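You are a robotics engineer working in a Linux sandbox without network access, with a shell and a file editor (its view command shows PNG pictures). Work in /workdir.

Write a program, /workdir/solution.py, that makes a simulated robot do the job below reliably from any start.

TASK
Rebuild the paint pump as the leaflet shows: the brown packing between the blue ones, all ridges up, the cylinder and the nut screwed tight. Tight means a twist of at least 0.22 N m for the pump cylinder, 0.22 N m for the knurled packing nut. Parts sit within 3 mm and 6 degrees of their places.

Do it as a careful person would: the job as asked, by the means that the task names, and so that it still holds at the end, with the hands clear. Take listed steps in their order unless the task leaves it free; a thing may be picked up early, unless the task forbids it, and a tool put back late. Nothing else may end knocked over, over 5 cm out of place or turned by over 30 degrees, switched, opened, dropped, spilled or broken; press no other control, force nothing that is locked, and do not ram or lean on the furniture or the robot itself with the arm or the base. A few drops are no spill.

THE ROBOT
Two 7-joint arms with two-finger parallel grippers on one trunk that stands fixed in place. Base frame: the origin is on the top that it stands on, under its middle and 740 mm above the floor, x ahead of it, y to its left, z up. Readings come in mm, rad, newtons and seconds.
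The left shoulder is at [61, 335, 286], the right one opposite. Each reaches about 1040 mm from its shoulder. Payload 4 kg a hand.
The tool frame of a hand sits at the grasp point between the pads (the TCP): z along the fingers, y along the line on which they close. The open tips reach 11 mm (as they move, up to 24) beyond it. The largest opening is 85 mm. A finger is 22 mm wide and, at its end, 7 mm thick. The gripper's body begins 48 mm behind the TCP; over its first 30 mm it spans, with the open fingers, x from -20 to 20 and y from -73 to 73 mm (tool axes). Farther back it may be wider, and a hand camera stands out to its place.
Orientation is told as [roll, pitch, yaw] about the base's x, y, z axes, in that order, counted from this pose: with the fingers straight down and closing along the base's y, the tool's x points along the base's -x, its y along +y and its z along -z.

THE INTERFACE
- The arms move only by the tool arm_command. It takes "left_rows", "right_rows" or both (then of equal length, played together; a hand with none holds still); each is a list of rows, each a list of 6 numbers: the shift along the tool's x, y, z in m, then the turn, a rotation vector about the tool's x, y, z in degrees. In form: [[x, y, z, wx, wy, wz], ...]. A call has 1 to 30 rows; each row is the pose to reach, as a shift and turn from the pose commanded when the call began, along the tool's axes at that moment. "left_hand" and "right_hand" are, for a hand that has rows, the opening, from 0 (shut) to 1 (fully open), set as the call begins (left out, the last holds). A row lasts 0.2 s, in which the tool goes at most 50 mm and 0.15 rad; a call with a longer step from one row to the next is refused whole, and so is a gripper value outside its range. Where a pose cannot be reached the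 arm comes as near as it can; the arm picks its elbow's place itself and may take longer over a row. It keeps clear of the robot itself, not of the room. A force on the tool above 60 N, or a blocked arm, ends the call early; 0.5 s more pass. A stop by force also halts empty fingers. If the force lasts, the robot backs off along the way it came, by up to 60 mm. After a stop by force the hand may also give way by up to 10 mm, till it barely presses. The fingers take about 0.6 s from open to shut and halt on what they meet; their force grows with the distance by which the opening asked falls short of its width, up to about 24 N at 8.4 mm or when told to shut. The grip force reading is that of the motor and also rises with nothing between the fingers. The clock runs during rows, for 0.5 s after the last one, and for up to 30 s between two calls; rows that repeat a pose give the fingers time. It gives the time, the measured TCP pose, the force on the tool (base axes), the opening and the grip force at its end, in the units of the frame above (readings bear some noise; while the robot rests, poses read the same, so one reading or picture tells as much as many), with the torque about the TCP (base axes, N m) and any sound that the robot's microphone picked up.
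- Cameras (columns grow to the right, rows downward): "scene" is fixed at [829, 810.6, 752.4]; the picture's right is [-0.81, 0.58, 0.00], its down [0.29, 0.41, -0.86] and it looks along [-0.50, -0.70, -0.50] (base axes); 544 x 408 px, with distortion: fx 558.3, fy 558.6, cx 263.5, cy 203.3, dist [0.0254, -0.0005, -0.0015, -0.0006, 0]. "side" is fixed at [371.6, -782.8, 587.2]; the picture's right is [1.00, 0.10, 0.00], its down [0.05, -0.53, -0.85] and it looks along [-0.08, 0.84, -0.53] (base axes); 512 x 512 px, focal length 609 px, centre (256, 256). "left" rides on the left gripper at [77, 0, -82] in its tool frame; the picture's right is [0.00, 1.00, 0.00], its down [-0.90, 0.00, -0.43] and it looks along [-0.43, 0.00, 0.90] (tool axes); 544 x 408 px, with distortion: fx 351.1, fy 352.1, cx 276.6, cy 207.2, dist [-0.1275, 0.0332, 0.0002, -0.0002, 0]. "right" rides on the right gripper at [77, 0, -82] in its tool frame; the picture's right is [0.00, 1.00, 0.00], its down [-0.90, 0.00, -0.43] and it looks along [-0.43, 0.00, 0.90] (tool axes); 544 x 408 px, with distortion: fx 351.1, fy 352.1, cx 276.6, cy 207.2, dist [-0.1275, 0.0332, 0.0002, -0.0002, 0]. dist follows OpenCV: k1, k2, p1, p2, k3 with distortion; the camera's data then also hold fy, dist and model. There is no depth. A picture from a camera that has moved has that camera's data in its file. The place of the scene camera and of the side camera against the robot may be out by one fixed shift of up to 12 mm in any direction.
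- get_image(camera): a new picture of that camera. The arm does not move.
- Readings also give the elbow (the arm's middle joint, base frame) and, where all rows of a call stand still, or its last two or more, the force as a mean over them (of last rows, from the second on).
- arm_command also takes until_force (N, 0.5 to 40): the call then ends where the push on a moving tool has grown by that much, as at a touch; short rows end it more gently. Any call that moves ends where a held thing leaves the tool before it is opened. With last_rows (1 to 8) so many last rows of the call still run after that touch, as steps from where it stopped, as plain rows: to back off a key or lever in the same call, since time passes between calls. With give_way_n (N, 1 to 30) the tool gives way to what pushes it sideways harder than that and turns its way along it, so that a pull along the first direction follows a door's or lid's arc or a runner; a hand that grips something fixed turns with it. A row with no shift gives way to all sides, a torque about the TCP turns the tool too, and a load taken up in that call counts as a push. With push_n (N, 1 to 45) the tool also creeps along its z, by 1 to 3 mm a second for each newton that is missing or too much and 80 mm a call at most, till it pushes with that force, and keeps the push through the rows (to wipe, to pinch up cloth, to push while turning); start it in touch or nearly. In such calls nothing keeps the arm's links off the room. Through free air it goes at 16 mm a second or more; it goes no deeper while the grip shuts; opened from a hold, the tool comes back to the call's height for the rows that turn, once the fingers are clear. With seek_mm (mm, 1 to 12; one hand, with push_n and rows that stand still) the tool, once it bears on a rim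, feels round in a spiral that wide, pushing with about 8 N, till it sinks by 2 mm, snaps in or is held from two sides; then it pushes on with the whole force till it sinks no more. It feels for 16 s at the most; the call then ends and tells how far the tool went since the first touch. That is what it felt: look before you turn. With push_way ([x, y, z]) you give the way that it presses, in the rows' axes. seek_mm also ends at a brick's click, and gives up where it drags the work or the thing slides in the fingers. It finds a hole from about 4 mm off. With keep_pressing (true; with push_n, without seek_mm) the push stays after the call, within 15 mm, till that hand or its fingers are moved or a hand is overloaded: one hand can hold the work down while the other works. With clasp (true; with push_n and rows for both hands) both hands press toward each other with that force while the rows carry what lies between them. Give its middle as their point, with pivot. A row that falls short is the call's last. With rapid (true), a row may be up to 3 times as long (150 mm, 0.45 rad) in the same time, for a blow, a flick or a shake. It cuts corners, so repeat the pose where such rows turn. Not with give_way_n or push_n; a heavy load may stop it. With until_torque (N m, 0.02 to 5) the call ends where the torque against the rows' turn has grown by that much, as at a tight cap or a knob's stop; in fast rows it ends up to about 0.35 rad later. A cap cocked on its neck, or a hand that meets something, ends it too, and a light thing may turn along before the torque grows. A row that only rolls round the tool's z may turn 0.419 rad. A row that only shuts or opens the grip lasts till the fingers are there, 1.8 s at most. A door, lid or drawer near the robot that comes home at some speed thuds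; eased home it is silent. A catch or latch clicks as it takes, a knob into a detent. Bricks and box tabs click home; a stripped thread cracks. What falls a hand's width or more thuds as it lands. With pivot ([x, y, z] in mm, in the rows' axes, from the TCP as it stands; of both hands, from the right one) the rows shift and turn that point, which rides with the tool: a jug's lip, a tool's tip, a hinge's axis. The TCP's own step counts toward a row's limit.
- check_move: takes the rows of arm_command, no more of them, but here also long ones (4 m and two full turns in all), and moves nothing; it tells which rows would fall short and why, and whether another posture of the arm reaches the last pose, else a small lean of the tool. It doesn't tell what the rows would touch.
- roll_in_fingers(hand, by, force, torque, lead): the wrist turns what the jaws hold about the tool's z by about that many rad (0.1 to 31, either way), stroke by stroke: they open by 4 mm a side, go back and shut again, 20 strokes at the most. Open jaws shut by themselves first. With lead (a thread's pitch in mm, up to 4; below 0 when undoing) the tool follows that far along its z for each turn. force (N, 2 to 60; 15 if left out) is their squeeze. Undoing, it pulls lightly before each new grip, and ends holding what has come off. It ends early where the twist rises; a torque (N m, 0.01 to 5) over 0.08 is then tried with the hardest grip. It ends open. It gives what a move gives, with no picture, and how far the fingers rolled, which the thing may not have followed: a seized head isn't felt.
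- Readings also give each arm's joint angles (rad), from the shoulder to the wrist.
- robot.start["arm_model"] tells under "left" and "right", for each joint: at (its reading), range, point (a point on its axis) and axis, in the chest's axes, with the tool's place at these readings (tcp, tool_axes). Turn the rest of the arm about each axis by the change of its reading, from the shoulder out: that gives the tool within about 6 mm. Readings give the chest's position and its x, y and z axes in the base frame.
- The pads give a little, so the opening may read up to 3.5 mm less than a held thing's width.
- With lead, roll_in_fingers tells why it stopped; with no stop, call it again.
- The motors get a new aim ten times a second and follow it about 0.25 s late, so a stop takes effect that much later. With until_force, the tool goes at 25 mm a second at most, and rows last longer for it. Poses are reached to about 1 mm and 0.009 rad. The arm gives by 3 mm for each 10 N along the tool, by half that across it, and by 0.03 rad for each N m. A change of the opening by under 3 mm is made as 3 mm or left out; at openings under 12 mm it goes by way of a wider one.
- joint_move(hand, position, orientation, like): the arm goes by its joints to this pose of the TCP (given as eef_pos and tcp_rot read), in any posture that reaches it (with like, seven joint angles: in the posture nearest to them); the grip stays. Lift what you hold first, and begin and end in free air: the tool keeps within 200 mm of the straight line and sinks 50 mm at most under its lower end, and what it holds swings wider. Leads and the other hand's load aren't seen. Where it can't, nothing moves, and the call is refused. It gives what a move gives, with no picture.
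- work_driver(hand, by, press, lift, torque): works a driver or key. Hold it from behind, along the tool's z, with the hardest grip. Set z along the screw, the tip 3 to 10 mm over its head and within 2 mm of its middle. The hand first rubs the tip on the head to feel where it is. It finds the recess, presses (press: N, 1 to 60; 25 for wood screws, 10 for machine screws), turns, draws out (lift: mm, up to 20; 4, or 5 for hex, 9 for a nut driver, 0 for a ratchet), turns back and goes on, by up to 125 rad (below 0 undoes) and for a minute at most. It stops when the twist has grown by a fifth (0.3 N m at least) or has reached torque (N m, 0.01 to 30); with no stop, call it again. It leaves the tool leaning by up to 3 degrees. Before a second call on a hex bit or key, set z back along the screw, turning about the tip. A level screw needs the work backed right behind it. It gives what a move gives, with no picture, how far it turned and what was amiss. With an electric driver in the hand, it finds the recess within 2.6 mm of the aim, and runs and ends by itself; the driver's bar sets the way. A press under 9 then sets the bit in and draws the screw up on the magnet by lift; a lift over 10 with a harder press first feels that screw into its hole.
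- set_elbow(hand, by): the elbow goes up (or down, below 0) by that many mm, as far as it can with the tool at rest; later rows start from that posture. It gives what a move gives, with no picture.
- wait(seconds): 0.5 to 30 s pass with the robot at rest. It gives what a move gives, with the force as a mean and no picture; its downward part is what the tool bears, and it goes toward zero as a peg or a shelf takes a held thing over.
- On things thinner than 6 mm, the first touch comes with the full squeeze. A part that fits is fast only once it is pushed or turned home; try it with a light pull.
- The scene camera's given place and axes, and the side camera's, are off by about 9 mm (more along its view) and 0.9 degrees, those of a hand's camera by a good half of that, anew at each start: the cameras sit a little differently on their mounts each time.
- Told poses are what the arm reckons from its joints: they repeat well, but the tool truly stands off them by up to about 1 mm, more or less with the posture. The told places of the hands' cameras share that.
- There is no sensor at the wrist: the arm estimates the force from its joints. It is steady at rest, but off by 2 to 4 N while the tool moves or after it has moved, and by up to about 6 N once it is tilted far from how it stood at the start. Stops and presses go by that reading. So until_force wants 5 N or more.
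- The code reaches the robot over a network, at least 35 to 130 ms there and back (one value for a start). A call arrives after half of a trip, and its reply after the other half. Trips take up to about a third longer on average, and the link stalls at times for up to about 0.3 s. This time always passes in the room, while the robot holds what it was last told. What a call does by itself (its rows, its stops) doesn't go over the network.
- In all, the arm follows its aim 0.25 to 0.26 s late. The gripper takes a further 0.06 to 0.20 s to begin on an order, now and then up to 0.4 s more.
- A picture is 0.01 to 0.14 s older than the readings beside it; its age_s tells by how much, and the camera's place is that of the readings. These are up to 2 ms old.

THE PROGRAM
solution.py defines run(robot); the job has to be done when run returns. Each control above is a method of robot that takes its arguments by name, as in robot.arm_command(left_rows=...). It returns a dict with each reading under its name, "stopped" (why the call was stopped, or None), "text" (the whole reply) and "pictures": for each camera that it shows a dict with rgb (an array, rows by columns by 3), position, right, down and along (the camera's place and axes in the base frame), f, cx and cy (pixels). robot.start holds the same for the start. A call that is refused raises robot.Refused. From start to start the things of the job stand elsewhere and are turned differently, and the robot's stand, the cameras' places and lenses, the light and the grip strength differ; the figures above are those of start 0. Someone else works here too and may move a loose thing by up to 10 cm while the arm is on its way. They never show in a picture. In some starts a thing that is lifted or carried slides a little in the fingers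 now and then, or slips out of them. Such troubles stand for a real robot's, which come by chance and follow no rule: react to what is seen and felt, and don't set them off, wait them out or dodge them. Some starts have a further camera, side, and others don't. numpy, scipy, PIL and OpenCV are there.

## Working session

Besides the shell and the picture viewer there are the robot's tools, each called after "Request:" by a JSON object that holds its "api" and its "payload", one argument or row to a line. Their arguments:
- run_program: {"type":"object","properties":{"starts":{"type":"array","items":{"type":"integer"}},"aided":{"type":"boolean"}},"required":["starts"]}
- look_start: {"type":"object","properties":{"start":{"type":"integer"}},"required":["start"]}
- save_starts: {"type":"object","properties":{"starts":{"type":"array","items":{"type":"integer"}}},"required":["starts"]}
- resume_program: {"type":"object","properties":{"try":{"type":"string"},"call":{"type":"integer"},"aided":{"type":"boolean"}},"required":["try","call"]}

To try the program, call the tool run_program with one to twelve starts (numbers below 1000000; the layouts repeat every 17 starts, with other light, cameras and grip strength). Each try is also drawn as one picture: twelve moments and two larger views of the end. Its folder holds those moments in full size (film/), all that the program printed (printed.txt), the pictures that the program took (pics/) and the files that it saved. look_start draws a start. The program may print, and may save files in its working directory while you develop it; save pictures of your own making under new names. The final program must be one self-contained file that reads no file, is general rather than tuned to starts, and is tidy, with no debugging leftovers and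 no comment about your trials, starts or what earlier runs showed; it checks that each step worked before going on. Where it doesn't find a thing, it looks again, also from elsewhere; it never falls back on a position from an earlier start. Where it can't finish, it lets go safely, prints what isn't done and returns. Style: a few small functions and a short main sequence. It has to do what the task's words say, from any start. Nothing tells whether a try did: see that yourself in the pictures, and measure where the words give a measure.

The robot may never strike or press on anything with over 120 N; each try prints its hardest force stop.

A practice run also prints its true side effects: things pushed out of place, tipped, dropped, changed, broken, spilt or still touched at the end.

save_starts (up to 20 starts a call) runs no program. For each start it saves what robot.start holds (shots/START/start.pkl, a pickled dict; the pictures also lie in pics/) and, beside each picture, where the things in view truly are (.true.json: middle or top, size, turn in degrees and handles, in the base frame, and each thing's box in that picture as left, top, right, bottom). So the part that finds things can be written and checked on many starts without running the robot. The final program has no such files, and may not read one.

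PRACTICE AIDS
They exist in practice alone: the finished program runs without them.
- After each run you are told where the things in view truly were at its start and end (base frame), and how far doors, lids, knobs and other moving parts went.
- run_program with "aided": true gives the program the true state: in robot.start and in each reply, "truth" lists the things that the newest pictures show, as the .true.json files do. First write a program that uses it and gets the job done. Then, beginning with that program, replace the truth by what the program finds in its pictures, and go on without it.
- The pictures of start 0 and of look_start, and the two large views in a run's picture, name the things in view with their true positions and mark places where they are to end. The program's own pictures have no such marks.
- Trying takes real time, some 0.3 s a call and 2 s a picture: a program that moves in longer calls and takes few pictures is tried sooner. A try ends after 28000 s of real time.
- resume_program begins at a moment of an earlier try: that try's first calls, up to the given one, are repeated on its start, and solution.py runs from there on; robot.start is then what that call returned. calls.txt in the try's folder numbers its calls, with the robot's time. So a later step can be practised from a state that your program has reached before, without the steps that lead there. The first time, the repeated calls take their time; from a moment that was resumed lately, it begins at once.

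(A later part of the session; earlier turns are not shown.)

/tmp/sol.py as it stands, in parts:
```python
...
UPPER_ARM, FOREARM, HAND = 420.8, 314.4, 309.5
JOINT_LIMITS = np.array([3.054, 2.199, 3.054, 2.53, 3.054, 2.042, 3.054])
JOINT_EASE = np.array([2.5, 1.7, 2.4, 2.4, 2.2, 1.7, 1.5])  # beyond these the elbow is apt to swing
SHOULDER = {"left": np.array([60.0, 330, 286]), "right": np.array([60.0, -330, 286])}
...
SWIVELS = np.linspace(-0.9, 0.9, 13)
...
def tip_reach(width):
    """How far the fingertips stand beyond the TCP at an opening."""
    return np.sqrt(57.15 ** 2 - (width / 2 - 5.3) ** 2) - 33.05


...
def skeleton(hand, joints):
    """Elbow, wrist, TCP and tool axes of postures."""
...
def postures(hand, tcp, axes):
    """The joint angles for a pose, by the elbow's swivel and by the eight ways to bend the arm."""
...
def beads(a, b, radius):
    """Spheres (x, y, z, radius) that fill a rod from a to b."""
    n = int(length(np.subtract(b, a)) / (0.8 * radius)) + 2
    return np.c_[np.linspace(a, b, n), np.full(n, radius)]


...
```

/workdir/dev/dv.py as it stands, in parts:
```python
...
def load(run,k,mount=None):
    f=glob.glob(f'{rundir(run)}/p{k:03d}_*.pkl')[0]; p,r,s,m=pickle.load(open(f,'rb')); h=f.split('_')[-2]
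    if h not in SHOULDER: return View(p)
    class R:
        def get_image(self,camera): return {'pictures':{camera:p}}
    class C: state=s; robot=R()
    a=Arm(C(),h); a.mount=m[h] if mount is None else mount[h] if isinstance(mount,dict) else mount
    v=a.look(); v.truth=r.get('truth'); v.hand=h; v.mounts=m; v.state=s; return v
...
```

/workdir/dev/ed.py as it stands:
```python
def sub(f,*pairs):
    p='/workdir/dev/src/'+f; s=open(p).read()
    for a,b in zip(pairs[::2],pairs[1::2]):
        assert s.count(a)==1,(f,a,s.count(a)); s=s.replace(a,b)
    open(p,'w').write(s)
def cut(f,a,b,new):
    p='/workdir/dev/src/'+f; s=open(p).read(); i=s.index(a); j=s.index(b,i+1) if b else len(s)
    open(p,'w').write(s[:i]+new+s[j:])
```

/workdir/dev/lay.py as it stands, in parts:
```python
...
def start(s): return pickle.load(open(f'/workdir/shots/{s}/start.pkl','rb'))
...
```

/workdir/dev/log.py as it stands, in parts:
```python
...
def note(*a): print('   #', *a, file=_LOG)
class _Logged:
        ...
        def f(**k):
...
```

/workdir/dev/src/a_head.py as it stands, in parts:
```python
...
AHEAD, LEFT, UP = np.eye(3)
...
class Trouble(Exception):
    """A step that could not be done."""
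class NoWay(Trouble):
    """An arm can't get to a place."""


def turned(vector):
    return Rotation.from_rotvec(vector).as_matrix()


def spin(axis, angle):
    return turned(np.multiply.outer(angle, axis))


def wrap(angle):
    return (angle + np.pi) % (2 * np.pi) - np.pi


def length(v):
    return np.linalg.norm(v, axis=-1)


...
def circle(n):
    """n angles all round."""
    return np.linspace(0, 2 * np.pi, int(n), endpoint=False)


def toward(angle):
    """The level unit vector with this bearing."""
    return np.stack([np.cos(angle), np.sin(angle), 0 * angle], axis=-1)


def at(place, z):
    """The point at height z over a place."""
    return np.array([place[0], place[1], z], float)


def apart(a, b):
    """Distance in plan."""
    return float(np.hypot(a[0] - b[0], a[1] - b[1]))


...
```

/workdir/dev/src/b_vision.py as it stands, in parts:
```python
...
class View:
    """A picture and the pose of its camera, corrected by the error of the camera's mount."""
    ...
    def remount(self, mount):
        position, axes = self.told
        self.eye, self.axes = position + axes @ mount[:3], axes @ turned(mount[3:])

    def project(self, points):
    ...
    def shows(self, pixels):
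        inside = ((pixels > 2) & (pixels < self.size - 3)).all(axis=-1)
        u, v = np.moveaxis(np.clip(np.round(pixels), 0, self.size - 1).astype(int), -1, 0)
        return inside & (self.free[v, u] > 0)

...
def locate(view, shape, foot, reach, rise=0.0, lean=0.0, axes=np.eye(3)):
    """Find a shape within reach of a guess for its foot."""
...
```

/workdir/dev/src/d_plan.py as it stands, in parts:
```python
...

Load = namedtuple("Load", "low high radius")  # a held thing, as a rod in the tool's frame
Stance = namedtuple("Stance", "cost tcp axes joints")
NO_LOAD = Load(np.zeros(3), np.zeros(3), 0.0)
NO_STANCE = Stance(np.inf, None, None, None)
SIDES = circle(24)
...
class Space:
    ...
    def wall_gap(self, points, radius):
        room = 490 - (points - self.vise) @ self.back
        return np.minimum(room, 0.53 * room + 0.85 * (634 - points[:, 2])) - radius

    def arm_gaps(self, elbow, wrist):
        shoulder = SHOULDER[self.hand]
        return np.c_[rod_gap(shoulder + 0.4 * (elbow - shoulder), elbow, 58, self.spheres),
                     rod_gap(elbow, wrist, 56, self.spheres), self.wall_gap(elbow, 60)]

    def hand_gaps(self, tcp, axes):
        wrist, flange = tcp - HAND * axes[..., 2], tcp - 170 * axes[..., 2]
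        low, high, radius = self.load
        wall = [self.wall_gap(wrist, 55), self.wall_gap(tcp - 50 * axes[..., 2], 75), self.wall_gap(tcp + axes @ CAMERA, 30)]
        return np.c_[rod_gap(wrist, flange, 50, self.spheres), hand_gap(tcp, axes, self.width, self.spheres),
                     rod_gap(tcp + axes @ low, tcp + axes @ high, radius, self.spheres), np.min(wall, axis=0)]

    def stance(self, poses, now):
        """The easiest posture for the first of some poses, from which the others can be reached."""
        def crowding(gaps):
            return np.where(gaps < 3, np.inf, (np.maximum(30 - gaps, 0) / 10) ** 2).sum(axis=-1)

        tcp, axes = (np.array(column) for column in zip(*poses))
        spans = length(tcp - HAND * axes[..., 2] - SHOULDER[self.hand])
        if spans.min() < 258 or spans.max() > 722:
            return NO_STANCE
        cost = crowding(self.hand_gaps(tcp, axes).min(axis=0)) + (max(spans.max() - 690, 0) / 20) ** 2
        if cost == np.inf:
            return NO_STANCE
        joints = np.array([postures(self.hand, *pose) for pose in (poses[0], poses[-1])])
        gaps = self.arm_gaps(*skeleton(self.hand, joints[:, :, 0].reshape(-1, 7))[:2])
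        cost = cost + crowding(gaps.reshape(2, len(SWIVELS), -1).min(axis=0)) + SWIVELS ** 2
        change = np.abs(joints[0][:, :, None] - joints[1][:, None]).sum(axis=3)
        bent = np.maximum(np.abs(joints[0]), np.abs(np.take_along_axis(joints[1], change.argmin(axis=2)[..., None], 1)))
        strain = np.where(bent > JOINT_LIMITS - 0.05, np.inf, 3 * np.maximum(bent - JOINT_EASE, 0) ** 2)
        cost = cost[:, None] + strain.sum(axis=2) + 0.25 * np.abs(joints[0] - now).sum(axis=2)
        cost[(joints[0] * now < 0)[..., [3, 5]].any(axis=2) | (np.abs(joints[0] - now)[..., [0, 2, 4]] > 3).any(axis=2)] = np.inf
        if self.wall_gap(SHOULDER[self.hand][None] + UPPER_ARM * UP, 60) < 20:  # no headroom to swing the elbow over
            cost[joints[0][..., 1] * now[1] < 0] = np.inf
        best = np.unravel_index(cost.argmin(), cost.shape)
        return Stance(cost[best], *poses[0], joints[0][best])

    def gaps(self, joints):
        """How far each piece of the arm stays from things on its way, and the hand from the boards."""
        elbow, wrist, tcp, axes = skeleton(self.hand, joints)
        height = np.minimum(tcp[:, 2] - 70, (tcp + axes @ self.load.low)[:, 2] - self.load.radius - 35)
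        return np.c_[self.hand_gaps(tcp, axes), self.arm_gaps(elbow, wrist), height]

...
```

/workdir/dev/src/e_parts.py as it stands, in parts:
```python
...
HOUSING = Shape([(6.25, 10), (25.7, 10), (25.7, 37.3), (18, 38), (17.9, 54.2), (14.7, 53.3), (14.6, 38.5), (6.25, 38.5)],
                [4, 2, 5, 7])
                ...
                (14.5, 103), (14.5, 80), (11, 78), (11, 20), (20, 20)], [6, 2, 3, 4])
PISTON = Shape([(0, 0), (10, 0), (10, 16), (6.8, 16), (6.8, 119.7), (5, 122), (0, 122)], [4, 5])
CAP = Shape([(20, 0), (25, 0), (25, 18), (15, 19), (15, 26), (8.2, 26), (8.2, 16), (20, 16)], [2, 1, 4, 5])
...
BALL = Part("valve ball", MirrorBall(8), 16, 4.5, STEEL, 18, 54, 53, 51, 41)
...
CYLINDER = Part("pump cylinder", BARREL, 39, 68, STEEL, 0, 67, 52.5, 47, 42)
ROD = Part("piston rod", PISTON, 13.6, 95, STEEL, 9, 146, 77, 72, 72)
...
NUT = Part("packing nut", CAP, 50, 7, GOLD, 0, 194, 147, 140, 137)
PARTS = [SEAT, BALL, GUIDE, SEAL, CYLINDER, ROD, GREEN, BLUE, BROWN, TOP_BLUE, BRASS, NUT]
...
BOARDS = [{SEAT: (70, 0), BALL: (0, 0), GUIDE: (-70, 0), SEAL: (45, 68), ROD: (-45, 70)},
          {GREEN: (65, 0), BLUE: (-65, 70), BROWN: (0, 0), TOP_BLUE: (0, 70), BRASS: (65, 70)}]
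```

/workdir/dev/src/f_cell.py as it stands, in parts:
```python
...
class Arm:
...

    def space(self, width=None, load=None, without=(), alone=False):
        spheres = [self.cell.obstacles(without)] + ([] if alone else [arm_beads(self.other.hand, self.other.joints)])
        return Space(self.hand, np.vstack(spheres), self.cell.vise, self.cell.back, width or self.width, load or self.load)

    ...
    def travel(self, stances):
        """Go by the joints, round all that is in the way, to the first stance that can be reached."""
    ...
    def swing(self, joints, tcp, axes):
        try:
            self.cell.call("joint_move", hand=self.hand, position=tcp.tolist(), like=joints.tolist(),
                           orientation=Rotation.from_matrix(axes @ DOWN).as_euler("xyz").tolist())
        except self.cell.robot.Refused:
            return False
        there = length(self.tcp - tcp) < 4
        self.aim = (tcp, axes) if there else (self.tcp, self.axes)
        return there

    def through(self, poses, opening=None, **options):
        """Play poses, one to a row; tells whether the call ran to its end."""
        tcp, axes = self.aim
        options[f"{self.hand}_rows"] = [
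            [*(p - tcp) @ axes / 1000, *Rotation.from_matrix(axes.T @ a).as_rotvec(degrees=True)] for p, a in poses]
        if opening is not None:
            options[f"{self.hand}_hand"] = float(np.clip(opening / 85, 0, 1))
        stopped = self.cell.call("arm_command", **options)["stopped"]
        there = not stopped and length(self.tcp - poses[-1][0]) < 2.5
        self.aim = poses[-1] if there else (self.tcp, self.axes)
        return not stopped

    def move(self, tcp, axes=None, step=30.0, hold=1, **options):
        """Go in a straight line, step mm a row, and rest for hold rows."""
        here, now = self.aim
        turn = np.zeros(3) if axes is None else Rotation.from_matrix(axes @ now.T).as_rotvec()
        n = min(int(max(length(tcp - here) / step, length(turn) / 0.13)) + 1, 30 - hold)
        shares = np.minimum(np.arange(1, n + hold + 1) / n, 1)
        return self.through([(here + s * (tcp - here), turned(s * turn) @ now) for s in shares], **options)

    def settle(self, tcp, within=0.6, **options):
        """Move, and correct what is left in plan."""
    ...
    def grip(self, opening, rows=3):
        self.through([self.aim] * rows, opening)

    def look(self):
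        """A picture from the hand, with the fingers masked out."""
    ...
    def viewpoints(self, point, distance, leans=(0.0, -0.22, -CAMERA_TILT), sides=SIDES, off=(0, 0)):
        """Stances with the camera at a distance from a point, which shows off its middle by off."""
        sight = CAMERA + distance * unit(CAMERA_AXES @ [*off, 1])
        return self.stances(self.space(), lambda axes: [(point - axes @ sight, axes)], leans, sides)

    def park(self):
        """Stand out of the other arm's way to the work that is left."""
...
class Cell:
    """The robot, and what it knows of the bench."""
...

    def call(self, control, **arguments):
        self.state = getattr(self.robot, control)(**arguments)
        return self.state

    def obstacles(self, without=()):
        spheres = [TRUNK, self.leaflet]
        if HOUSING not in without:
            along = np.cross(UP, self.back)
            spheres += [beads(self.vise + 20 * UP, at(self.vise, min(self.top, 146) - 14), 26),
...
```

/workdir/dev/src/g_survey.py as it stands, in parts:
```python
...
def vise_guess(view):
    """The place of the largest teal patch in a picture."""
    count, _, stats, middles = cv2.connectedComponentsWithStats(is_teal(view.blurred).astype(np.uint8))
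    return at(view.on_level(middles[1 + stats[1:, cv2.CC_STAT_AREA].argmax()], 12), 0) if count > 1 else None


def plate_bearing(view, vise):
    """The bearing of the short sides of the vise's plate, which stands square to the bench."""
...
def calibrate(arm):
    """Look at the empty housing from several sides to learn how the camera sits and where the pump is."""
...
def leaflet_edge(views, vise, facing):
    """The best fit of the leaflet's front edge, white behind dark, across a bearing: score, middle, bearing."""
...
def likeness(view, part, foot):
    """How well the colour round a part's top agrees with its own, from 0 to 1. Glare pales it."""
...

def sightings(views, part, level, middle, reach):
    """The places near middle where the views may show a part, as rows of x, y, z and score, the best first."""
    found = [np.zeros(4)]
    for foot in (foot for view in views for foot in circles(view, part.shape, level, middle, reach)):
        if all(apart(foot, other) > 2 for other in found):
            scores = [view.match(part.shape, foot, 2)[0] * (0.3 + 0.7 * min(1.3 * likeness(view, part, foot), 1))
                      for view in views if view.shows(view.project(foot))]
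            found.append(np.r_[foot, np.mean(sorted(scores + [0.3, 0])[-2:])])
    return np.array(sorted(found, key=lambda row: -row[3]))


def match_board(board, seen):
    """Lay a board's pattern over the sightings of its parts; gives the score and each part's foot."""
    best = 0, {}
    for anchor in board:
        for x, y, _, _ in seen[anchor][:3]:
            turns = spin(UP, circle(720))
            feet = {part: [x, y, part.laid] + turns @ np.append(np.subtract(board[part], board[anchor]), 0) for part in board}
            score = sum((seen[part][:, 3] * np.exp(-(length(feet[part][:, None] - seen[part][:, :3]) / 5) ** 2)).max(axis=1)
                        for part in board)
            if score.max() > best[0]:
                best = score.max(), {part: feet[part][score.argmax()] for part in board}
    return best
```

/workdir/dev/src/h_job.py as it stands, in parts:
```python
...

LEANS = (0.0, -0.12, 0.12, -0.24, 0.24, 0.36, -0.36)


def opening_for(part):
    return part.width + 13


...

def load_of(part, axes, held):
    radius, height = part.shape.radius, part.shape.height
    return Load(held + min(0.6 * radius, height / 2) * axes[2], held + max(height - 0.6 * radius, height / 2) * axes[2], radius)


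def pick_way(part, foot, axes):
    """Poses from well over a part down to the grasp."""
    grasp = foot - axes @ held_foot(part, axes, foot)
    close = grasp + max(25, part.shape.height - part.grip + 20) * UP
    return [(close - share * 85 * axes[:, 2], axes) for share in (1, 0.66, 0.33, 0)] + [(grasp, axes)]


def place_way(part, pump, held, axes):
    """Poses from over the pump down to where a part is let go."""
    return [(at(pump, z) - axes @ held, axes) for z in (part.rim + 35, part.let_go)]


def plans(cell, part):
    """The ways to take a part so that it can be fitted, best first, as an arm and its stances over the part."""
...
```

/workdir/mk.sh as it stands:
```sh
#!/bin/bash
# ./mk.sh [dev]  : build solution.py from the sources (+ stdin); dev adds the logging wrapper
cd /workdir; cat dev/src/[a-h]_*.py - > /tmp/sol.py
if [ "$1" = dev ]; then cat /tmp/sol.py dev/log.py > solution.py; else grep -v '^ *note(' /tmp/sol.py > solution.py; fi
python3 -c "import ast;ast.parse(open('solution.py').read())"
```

```bash
cd /workdir && python3 - <<'E'
import sys; sys.path.insert(0,'dev')
from ed import *
sub('a_head.py','''    """An arm can't get to a place."""
''','''    """An arm can't get to a place."""


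class Lost(Trouble):
    """A part is not where it was taken to be."""
''')
sub('d_plan.py','''Load = namedtuple("Load", "low high radius")  # a held thing, as a rod in the tool's frame''','''Load = namedtuple("Load", "low high radius width")  # a held thing, as a rod in the tool's frame''',
'Load(np.zeros(3), np.zeros(3), 0.0)','Load(np.zeros(3), np.zeros(3), 0.0, 0.0)','low, high, radius = self.load','low, high, radius, _ = self.load',
'''        change = np.abs(joints[0][:, :, None] - joints[1][:, None]).sum(axis=3)
        bent = np.maximum(np.abs(joints[0]), np.abs(np.take_along_axis(joints[1], change.argmin(axis=2)[..., None], 1)))
''','''        last = np.array([postures(self.hand, *poses[-1])])[0] if False else joints[1]
        nearest = np.abs(wrap(joints[0][:, :, None] - last[:, None])).sum(axis=3).argmin(axis=2)
        bent = np.maximum(np.abs(joints[0]), np.abs(joints[0] + wrap(np.take_along_axis(last, nearest[..., None], 1) - joints[0])))
''')
cut('d_plan.py','        joints = np.array([postures(','    def gaps(self','''        first, last = postures(self.hand, *poses[0]), postures(self.hand, *poses[-1])
        gaps = [self.arm_gaps(*skeleton(self.hand, joints[:, 0])[:2]) for joints in (first, last)]
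        cost = cost + crowding(np.minimum(*gaps)) + SWIVELS ** 2
        nearest = np.abs(wrap(first[:, :, None] - last[:, None])).sum(axis=3).argmin(axis=2)
        last = first + wrap(np.take_along_axis(last, nearest[..., None], 1) - first)
        bent = np.maximum(np.abs(first), np.abs(last))
        strain = np.where(bent > JOINT_LIMITS - 0.05, np.inf, 3 * np.maximum(bent - JOINT_EASE, 0) ** 2)
        cost = cost[:, None] + strain.sum(axis=2) + 0.25 * np.abs(first - now).sum(axis=2)
        cost[(first * now < 0)[..., [3, 5]].any(axis=2) | (np.abs(first - now)[..., [0, 2, 4]] > 3).any(axis=2)] = np.inf
        if self.wall_gap(SHOULDER[self.hand][None] + UPPER_ARM * UP, 60) < 20:  # no headroom to swing the elbow over
            cost[first[..., 1] * now[1] < 0] = np.inf
        best = np.unravel_index(cost.argmin(), cost.shape)
        return Stance(cost[best], *poses[0], first[best])

''')
sub('f_cell.py','''            self.cell.call("joint_move", hand=self.hand,''','''            self.call("joint_move", hand=self.hand,''',
'''stopped = self.cell.call("arm_command"''','''stopped = self.call("arm_command"''',
'''    def space(self, width''','''    def call(self, control, **arguments):
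        reply = self.cell.state = getattr(self.cell.robot, control)(**arguments)
        if self.width < self.load.width - 5:
            self.load, self.aim = NO_LOAD, (self.tcp, self.axes)
            raise Lost(f"the part slipped out of the {self.hand} hand")
        return reply

    def space(self, width''',
'''    def call(self, control, **arguments):
        self.state = getattr(self.robot, control)(**arguments)
        return self.state

''','')
sub('e_parts.py','(0, 122)], [4, 5])','(0, 122)], [4, 5], [(6.8, 90, 118)])')
sub('g_survey.py','''view.shows(view.project(foot))]''','''view.shows(view.project(foot + part.shape.height * UP))]''',
'''        if all(apart(foot, other) > 2 for other in found):''','''        if apart(foot, vise) > 55 and all(apart(foot, other) > 2 for other in found):''',
'def sightings(views, part, level, middle, reach):','def sightings(views, part, level, vise, middle, reach):')
cut('g_survey.py','def match_board',None,'''def match_board(board, seen):
    """Lay a board's pattern over the sightings of its parts; gives their mean score and each part's foot."""
    best, clear = (0, {}), [part for part in board if part in seen]
    for anchor in clear:
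        for x, y, _, _ in seen[anchor][:3]:
            feet = {part: [x, y, part.laid] + spin(UP, circle(720)) @ at(np.subtract(place, board[anchor]), 0)
                    for part, place in board.items()}
            score = np.mean([(seen[part][:, 3] * np.exp(-(length(feet[part][:, None] - seen[part][:, :3]) / 5) ** 2)).max(axis=1)
                             for part in clear], axis=0)
            if score.max() > best[0]:
                best = score.max(), {part: feet[part][score.argmax()] for part in board}
    return best


def glance(arm, point, distance, sides=SIDES):
    """A view of a point, in a list that is empty if the arm can't get there."""
    with suppress(NoWay):
        arm.travel(arm.viewpoints(point, distance, sides=sides))
        return [arm.look()]
    return []


def find_vise(cell):
    """Find the housing; gives the arm that saw it, its view and the bearing of the plate."""
    for camera in ("scene", "side", "left", "right"):
        guess = vise_guess(View(cell.state["pictures"][camera])) if camera in cell.robot.start["pictures"] else None
        if guess is not None:
            arm = min(cell.arms.values(), key=lambda arm: apart(SHOULDER[arm.hand], guess) + apart(arm.tcp, guess))
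            cell.vise = guess
            for view in glance(arm, guess, 430):
                fix = locate(view, HOUSING, guess, 70, rise=12)
                note('vise', guess, fix.foot, fix.score)
                if fix.score > 0.55:
                    cell.vise = at(fix.foot, 0)
                    return arm, view, plate_bearing(view, fix.foot)
    raise Trouble("the vise is not to be seen")


def find_leaflet(cell, views, plate):
    """The leaflet stands between the vise and the wall; both are to be kept clear of."""
    fits = [leaflet_edge(views, cell.vise, plate + half + turn) for half in (0, np.pi) for turn in np.linspace(-0.4, 0.4, 41)]
    score, middle, facing = max(fits, key=lambda fit: fit[0])
    note('leaflet', score, middle, np.degrees(facing), np.degrees(plate))
    if score > 0.15:
        cell.back = toward(plate) * np.sign(np.cos(facing - plate))
        half, slope = 215 * toward(facing + np.pi / 2), 0.58 * toward(facing) + UP
        cell.leaflet = np.vstack([beads(middle - half + z * slope, middle + half + z * slope, 16) + [*12 * toward(facing), 0]
                                  for z in np.arange(0, 266, 26.0)])
    return score > 0.15


def find_parts(cell, views):
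    """The ball and the rod are too faint from afar; they are found by their board."""
    seen = {part: sightings(views, part, part.laid, cell.vise, cell.vise, 420) for part in PARTS if part not in (BALL, ROD)}
    fits = [match_board(board, seen) for board in BOARDS] + [(seen[p][0, 3], {p: seen[p][0, :3]}) for p in (CYLINDER, NUT)]
    note('parts', [round(f[0], 2) for f in fits], {p.name[-8:]: f.round() for _, feet in fits for p, f in feet.items()})
    for score, feet in fits:
        if score > (0.45 if len(feet) > 1 else 0.6):
            cell.loose.update(feet)
    return len(cell.loose) == len(PARTS)


def survey(cell):
    """Find the vise, the leaflet and the parts, and calibrate both hands' cameras."""
    def look_round(found):
        for turn, reach in product((0, 0.7, -0.7), (230, -230)):
            if found():
                return
            for either in (arm, arm.other) if turn and cell.back.any() else (arm,):
                if cell.back.any():
                    either.other.park()
                views.extend(glance(either, cell.vise + reach * toward(plate + np.pi / 2 + turn), 400))
        if not found():
            raise Trouble("not all things of the job are to be seen")

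    arm, view, plate = find_vise(cell)
    views = [view]
    look_round(lambda: len(views) > 2 and find_leaflet(cell, views, plate))
    arm.other.park()
    views += calibrate(arm)[:4]
    cell.vise, cell.busy = arm.pump, arm
    for view in views:
        view.remount(arm.mount)
    find_leaflet(cell, views, plate)
    look_round(lambda: find_parts(cell, views))
    arm.park()
    calibrate(arm.other)
    cell.busy = arm.other
''')
sub('g_survey.py','View(cell.state["pictures"][camera])','View(cell.robot.start["pictures"][camera])')
cut('h_job.py','def load_of','def pick_way','''def load_of(part, axes, held):
    radius, height = part.shape.radius, part.shape.height
    inset = min(0.6 * radius, height / 2)
    return Load(held + inset * axes[2], held + (height - inset) * axes[2], radius, part.width)


''')
E
cat >> dev/src/h_job.py <<'E'


def spot(arm, part, foot, reach):
    """Look for a part close to where it is taken to be; gives its foot."""
    view = arm.look()
    fix = locate(view, part.shape, foot, reach)
    note('spot', part.name, fix.foot, (fix.foot - foot).round(1), round(fix.score, 2), round(likeness(view, part, fix.foot), 2))
    if fix.score < 0.45:
        raise Lost(f"the {part.name} is not where it was")
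    return fix.foot


def approach(cell, part):
    """Bring the hand that suits best over a part; gives its arm."""
    for arm, stances in plans(cell, part)[:4]:
        with suppress(NoWay):
            arm.other.park()
            cell.busy = arm
            arm.grip(opening_for(part))
            arm.travel(stances)
            return arm
    raise Trouble(f"no hand can take the {part.name} where it lies")


def pick(arm, part):
    """Take a part and lift it; gives the place of its foot in the tool's frame."""
    cell, axes = arm.cell, arm.aim[1]
    foot = spot(arm, part, cell.loose[part], 12)
    arm.move(pick_way(part, foot, axes)[-2][0])
    foot = cell.loose[part] = spot(arm, part, foot, 3)
    (hover, _), *_, (close, _), (grasp, _) = pick_way(part, foot, axes)
    arrived = arm.settle(grasp, step=5, until_force=9)
    held = (foot - arm.tcp) @ arm.axes * [1, 0, 1]
    if arrived:
        arm.grip(0, rows=4)
    if not arrived or abs(arm.width + 0.5 - part.width) > 2.5:
        arm.grip(opening_for(part))
        arm.move(close)
        raise Lost(f"the fingers missed the {part.name}")
    arm.load = load_of(part, axes, held)
    in_hand(arm, part, held)
    arm.move(close, step=6, hold=0)
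    arm.move(hover)
    in_hand(arm, part, held)
    del cell.loose[part]
    return held


def in_hand(arm, part, held):
    view = arm.look()
    fix = locate(view, part.shape, view.tcp + view.tool_axes @ held, 3, rise=2, lean=0.05)
    note('inhand', part.name, held, (fix.foot - view.tcp) @ view.tool_axes - held, np.degrees(fix.axes[:2, 2]).round(1), round(fix.score, 2))


def place(arm, part, held):
    """Lower a part into the pump, feeling for the way in, and let it go."""
    space, lean = arm.space(opening_for(part), without=[HOUSING]), -np.arcsin(arm.aim[1][2, 0])
    axes = arm.travel(arm.stances(space, lambda axes: place_way(part, arm.pump, held, axes), [lean])).axes
    in_hand(arm, part, held)
    for offset in FEELING:
        over = at(arm.pump + offset, part.rim + 3) - axes @ held
        arm.settle(over, step=15)
        arm.move(over - (part.rim + 3 - part.let_go) * UP, step=2.5, until_force=6)
        foot = arm.tcp + axes @ held
        note('lowered', part.name, foot - at(arm.pump, 0), offset)
        if foot[2] < part.past:
            break
        arm.move(at(arm.aim[0], over[2]), step=10, hold=0)
    else:
        raise Trouble(f"the {part.name} does not go in")
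    arm.load = NO_LOAD
    arm.grip(part.width + 9)
    arm.move(at(arm.aim[0], max(part.rim, part.let_go + part.shape.height) + 50), step=20)
    arm.cell.top = max(arm.cell.top, part.let_go + part.shape.height if part in THREADED else part.home + part.shape.height)


def stroke(arm, opening):
    """Grip, turn clockwise while following the thread down, let go and turn back."""
    tcp, axes = arm.aim
    turns = [axes @ spin(UP, angle) for angle in np.linspace(0, STROKE, 8)]
    arm.through([(tcp, axes)] * 3 + [(tcp - UP, a) for a in turns + turns[-1:]], 0)
    arm.through([(tcp - UP, turns[-1])] * 2 + [(tcp, a) for a in turns[::-1]], opening)


def screw(arm, part):
    """Run a part down its thread and tighten it."""
    def way(axes):
        return [(tcp + 70 * UP, axes)] + [(tcp, axes @ spin(UP, angle)) for angle in np.linspace(0, STROKE, 8)]

    tcp = at(arm.pump, part.home + part.grip + tip_reach(part.width))
    arm.grip(opening_for(part))
    axes = arm.travel(arm.stances(arm.space(without=[HOUSING]), way)).axes
    arm.settle(tcp, step=20)
    for strokes in (THREADED[part], 2, 2, 4):
        for _ in range(strokes):
            stroke(arm, opening_for(part))
        arm.move(arm.aim[0], axes @ spin(UP, STROKE / 2 - 0.4))
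        reply = arm.call("roll_in_fingers", hand=arm.hand, by=0.5, force=30, lead=PITCH, torque=TORQUE)
        arm.aim = arm.tcp, arm.axes
        arm.settle(tcp, axes=axes, opening=opening_for(part))
        if "rose to the torque" in reply["text"]:
            break
    else:
        raise Trouble(f"the {part.name} does not come tight")
    arm.move(tcp + 70 * UP)


def inspect(arm, part):
    home = at(arm.pump, part.home)
    for view in glance(arm, home + part.shape.height * UP, 190 if part.home < 70 and part is not CYLINDER else 210):
        fix = locate(view, part.shape, home, 3)
        note('inspect', part.name, fix.foot - home, round(fix.score, 2), round(likeness(view, part, home), 2))


def fit(cell, part):
    arm = approach(cell, part)
    place(arm, part, pick(arm, part))
    if part in THREADED:
        screw(arm, part)
    inspect(arm, part)


def run(robot):
    cell = Cell(robot)
    survey(cell)
    for part in PARTS:
        fit(cell, part)
    cell.busy.park()
    print("The pump is rebuilt.")
E
python3 - <<'E'
import sys; sys.path.insert(0,'/workdir/dev')
from ed import *
sub('h_job.py','''LEANS = (0.0, -0.12, 0.12, -0.24, 0.24, 0.36, -0.36)
''','''LEANS = (0.0, -0.12, 0.12, -0.24, 0.24, 0.36, -0.36)
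FEELING = np.vstack([np.zeros((2, 3)), 1.1 * toward(circle(6)), 2.2 * toward(circle(8))])  # offsets to try
THREADED = {CYLINDER: 9, NUT: 7}  # strokes to run them down
STROKE, PITCH, TORQUE = 2.8, 2, 0.28
''')
E
./mk.sh dev </dev/null
```

```text
(no output)
```

Request:
{"api": "run_program", "payload": {
  "starts": [0,3,5,10],
  "aided": true
}}

```text
start 0: the program ran to its end; ended at 350 s after 167 calls; force stops 0; side effects: none; picture: runs/025_start0/film.png
truly, at the start (base frame, mm): valve seat middle [306.0, -144.0, 22.0], turned 80.0 degrees; valve ball middle [294.0, -213.0, 26.0], turned 80.0 degrees; ball guide middle [282.0, -282.0, 21.0], turned 80.0 degrees; black seal middle [235.0, -157.0, 21.0], turned 80.0 degrees; piston rod middle [217.0, -245.0, 70.0], turned 80.0 degrees; green gland middle [302.0, 171.0, 22.0], turned 87.0 degrees; blue packing middle [224.0, 45.0, 21.0], turned 87.0 degrees; brown packing middle [298.0, 106.0, 21.0], turned 87.0 degrees; blue packing middle [228.0, 110.0, 21.0], turned 87.0 degrees; brass gland middle [232.0, 174.0, 23.0], turned 87.0 degrees; pump cylinder middle [-21.0, -145.0, 52.0], turned 69.0 degrees; knurled packing nut middle [48.0, 109.0, 13.0], turned 65.0 degrees; packing board middle [263.0, 108.0, 11.0], turned 87.0 degrees; valve parts board middle [260.0, -207.0, 15.0], turned 80.0 degrees
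truly, at the end (base frame, mm): valve seat middle [115.0, -70.0, 41.0], turned 148.0 degrees; valve ball middle [115.0, -70.0, 49.0], turned 65.0 degrees; ball guide middle [115.0, -70.0, 56.0], turned 80.0 degrees; black seal middle [115.0, -70.0, 40.0], turned 64.0 degrees; piston rod middle [217.0, -245.0, 70.0], turned 80.0 degrees; green gland middle [302.0, 171.0, 22.0], turned 87.0 degrees; blue packing middle [224.0, 45.0, 21.0], turned 87.0 degrees; brown packing middle [298.0, 106.0, 21.0], turned 87.0 degrees; blue packing middle [228.0, 110.0, 21.0], turned 87.0 degrees; brass gland middle [232.0, 174.0, 23.0], turned 87.0 degrees; pump cylinder middle [115.0, -70.0, 94.0], turned 72.0 degrees; knurled packing nut middle [48.0, 109.0, 13.0], turned 65.0 degrees; valve parts board middle [260.0, -207.0, 15.0], turned 80.0 degrees; packing board middle [263.0, 108.0, 11.0], turned 87.0 degrees
Traceback (most recent call last):
  File "solution.py", line 1087, in run
    try: _run(_Logged(robot))
         ~~~~^^^^^^^^^^^^^^^^
  File "solution.py", line 1050, in run
    fit(cell, part)
    ~~~^^^^^^^^^^^^
  File "solution.py", line 1040, in fit
    place(arm, part, pick(arm, part))
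                     ~~~~^^^^^^^^^^^
  File "solution.py", line 951, in pick
    foot = spot(arm, part, cell.loose[part], 12)
  File "solution.py", line 932, in spot
    raise Lost(f"the {part.name} is not where it was")
<run_path>.Lost: the piston rod is not where it was

start 3: the program ran to its end; ended at 153 s after 104 calls; force stops 0; side effects: pm seat is still touched; picture: runs/025_start3/film.png
truly, at the start (base frame, mm): valve seat middle [135.0, -234.0, 22.0], turned -39.0 degrees; valve ball middle [80.0, -190.0, 26.0], turned -39.0 degrees; ball guide middle [26.0, -146.0, 21.0], turned -39.0 degrees; black seal middle [158.0, -166.0, 21.0], turned -39.0 degrees; piston rod middle [89.0, -108.0, 70.0], turned -39.0 degrees; green gland middle [412.0, -603.0, 22.0], turned -38.0 degrees; blue packing middle [352.0, -468.0, 21.0], turned -38.0 degrees; brown packing middle [361.0, -563.0, 21.0], turned -38.0 degrees; blue packing middle [404.0, -508.0, 21.0], turned -38.0 degrees; brass gland middle [455.0, -548.0, 23.0], turned -38.0 degrees; pump cylinder middle [313.0, -151.0, 52.0], turned -28.0 degrees; knurled packing nut middle [518.0, -347.0, 13.0], turned -62.0 degrees; leaflet middle [427.0, -31.0, 133.0], turned -50.0 degrees; packing board middle [382.0, -536.0, 11.0], turned -38.0 degrees
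truly, at the end (base frame, mm): valve seat middle [295.0, -316.0, 60.0], turned -53.0 degrees; valve ball middle [80.0, -190.0, 26.0], turned -39.0 degrees; ball guide middle [26.0, -146.0, 21.0], turned -39.0 degrees; black seal middle [158.0, -166.0, 21.0], turned -39.0 degrees; piston rod middle [89.0, -108.0, 70.0], turned -39.0 degrees; green gland middle [412.0, -603.0, 22.0], turned -38.0 degrees; blue packing middle [352.0, -468.0, 21.0], turned -38.0 degrees; brown packing middle [361.0, -563.0, 21.0], turned -38.0 degrees; blue packing middle [404.0, -508.0, 21.0], turned -38.0 degrees; brass gland middle [455.0, -548.0, 23.0], turned -38.0 degrees; pump cylinder middle [313.0, -151.0, 52.0], turned -28.0 degrees; knurled packing nut middle [518.0, -347.0, 13.0], turned -62.0 degrees; packing board middle [382.0, -536.0, 11.0], turned -38.0 degrees; valve parts board middle [102.0, -163.0, 15.0], turned -39.0 degrees; leaflet middle [427.0, -31.0, 133.0], turned -50.0 degrees
Traceback (most recent call last):
  File "solution.py", line 1087, in run
    try: _run(_Logged(robot))
         ~~~~^^^^^^^^^^^^^^^^
  File "solution.py", line 1050, in run
    fit(cell, part)
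    ~~~^^^^^^^^^^^^
  File "solution.py", line 1040, in fit
    place(arm, part, pick(arm, part))
    ~~~~~^^^^^^^^^^^^^^^^^^^^^^^^^^^^
  File "solution.py", line 993, in place
    raise Trouble(f"the {part.name} does not go in")
<run_path>.Trouble: the valve seat does not go in

start 5: the program ran to its end; ended at 611 s after 323 calls; force stops 0; side effects: none; picture: runs/025_start5/film.png
truly, at the start (base frame, mm): valve seat middle [144.0, -196.0, 22.0], turned -70.0 degrees; valve ball middle [120.0, -130.0, 26.0], turned -70.0 degrees; ball guide middle [96.0, -65.0, 21.0], turned -70.0 degrees; black seal middle [199.0, -149.0, 21.0], turned -70.0 degrees; piston rod middle [170.0, -64.0, 70.0], turned -70.0 degrees; green gland middle [406.0, -596.0, 22.0], turned -35.0 degrees; blue packing middle [341.0, -463.0, 21.0], turned -35.0 degrees; brown packing middle [353.0, -558.0, 21.0], turned -35.0 degrees; blue packing middle [394.0, -501.0, 21.0], turned -35.0 degrees; brass gland middle [447.0, -539.0, 23.0], turned -35.0 degrees; pump cylinder middle [340.0, -180.0, 52.0], turned -79.0 degrees; knurled packing nut middle [445.0, -286.0, 13.0], turned -16.0 degrees; packing board middle [374.0, -530.0, 11.0], turned -35.0 degrees; leaflet middle [530.0, -81.0, 133.0], turned -32.0 degrees
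truly, at the end (base frame, mm): valve seat middle [294.0, -315.0, 41.0], turned -76.0 degrees; valve ball middle [294.0, -315.0, 49.0], turned -40.0 degrees; ball guide middle [294.0, -315.0, 56.0], turned -71.0 degrees; black seal middle [294.0, -315.0, 40.0], turned -86.0 degrees; piston rod middle [293.0, -314.0, 133.0], turned -130.0 degrees; green gland middle [293.0, -315.0, 127.0], turned -7.0 degrees; blue packing middle [294.0, -314.0, 132.0], turned 9.0 degrees; brown packing middle [293.0, -314.0, 136.0], turned 18.0 degrees; blue packing middle [294.0, -314.0, 140.0], turned -6.0 degrees; brass gland middle [294.0, -314.0, 146.0], turned -7.0 degrees; pump cylinder middle [294.0, -315.0, 94.0], turned -121.0 degrees; knurled packing nut middle [294.0, -315.0, 150.0], turned -38.0 degrees; leaflet middle [530.0, -81.0, 133.0], turned -32.0 degrees; packing board middle [374.0, -530.0, 11.0], turned -35.0 degrees; valve parts board middle [153.0, -119.0, 15.0], turned -70.0 degrees
The pump is rebuilt.

start 10: the program ran to its end; ended at 371 s after 181 calls; force stops 0; side effects: none; picture: runs/025_start10/film.png
truly, at the start (base frame, mm): valve seat middle [236.0, -225.0, 22.0], turned 100.0 degrees; valve ball middle [248.0, -294.0, 26.0], turned 100.0 degrees; ball guide middle [261.0, -363.0, 21.0], turned 100.0 degrees; black seal middle [173.0, -262.0, 21.0], turned 100.0 degrees; piston rod middle [187.0, -351.0, 70.0], turned 100.0 degrees; green gland middle [233.0, 189.0, 22.0], turned 91.0 degrees; blue packing middle [166.0, 57.0, 21.0], turned 91.0 degrees; brown packing middle [234.0, 124.0, 21.0], turned 91.0 degrees; blue packing middle [164.0, 122.0, 21.0], turned 91.0 degrees; brass gland middle [163.0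, 187.0, 23.0], turned 91.0 degrees; pump cylinder middle [-10.0, -188.0, 52.0], turned 115.0 degrees; knurled packing nut middle [84.0, 42.0, 13.0], turned 94.0 degrees; valve parts board middle [214.0, -300.0, 15.0], turned 100.0 degrees
truly, at the end (base frame, mm): valve seat middle [115.0, -70.0, 41.0], turned 157.0 degrees; valve ball middle [115.0, -70.0, 49.0], turned 85.0 degrees; ball guide middle [115.0, -70.0, 56.0], turned 55.0 degrees; black seal middle [115.0, -70.0, 40.0], turned 86.0 degrees; piston rod middle [187.0, -351.0, 70.0], turned 100.0 degrees; green gland middle [233.0, 189.0, 22.0], turned 91.0 degrees; blue packing middle [166.0, 57.0, 21.0], turned 91.0 degrees; brown packing middle [234.0, 124.0, 21.0], turned 91.0 degrees; blue packing middle [164.0, 122.0, 21.0], turned 91.0 degrees; brass gland middle [163.0, 187.0, 23.0], turned 91.0 degrees; pump cylinder middle [115.0, -70.0, 94.0], turned 116.0 degrees; knurled packing nut middle [84.0, 42.0, 13.0], turned 94.0 degrees; valve parts board middle [214.0, -300.0, 15.0], turned 100.0 degrees
Traceback (most recent call last):
  File "solution.py", line 1087, in run
    try: _run(_Logged(robot))
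         ~~~~^^^^^^^^^^^^^^^^
  File "solution.py", line 1050, in run
    fit(cell, part)
    ~~~^^^^^^^^^^^^
  File "solution.py", line 1040, in fit
    place(arm, part, pick(arm, part))
                     ~~~~^^^^^^^^^^^
  File "solution.py", line 962, in pick
    raise Lost(f"the fingers missed the {part.name}")
<run_path>.Lost: the fingers missed the piston rod
```

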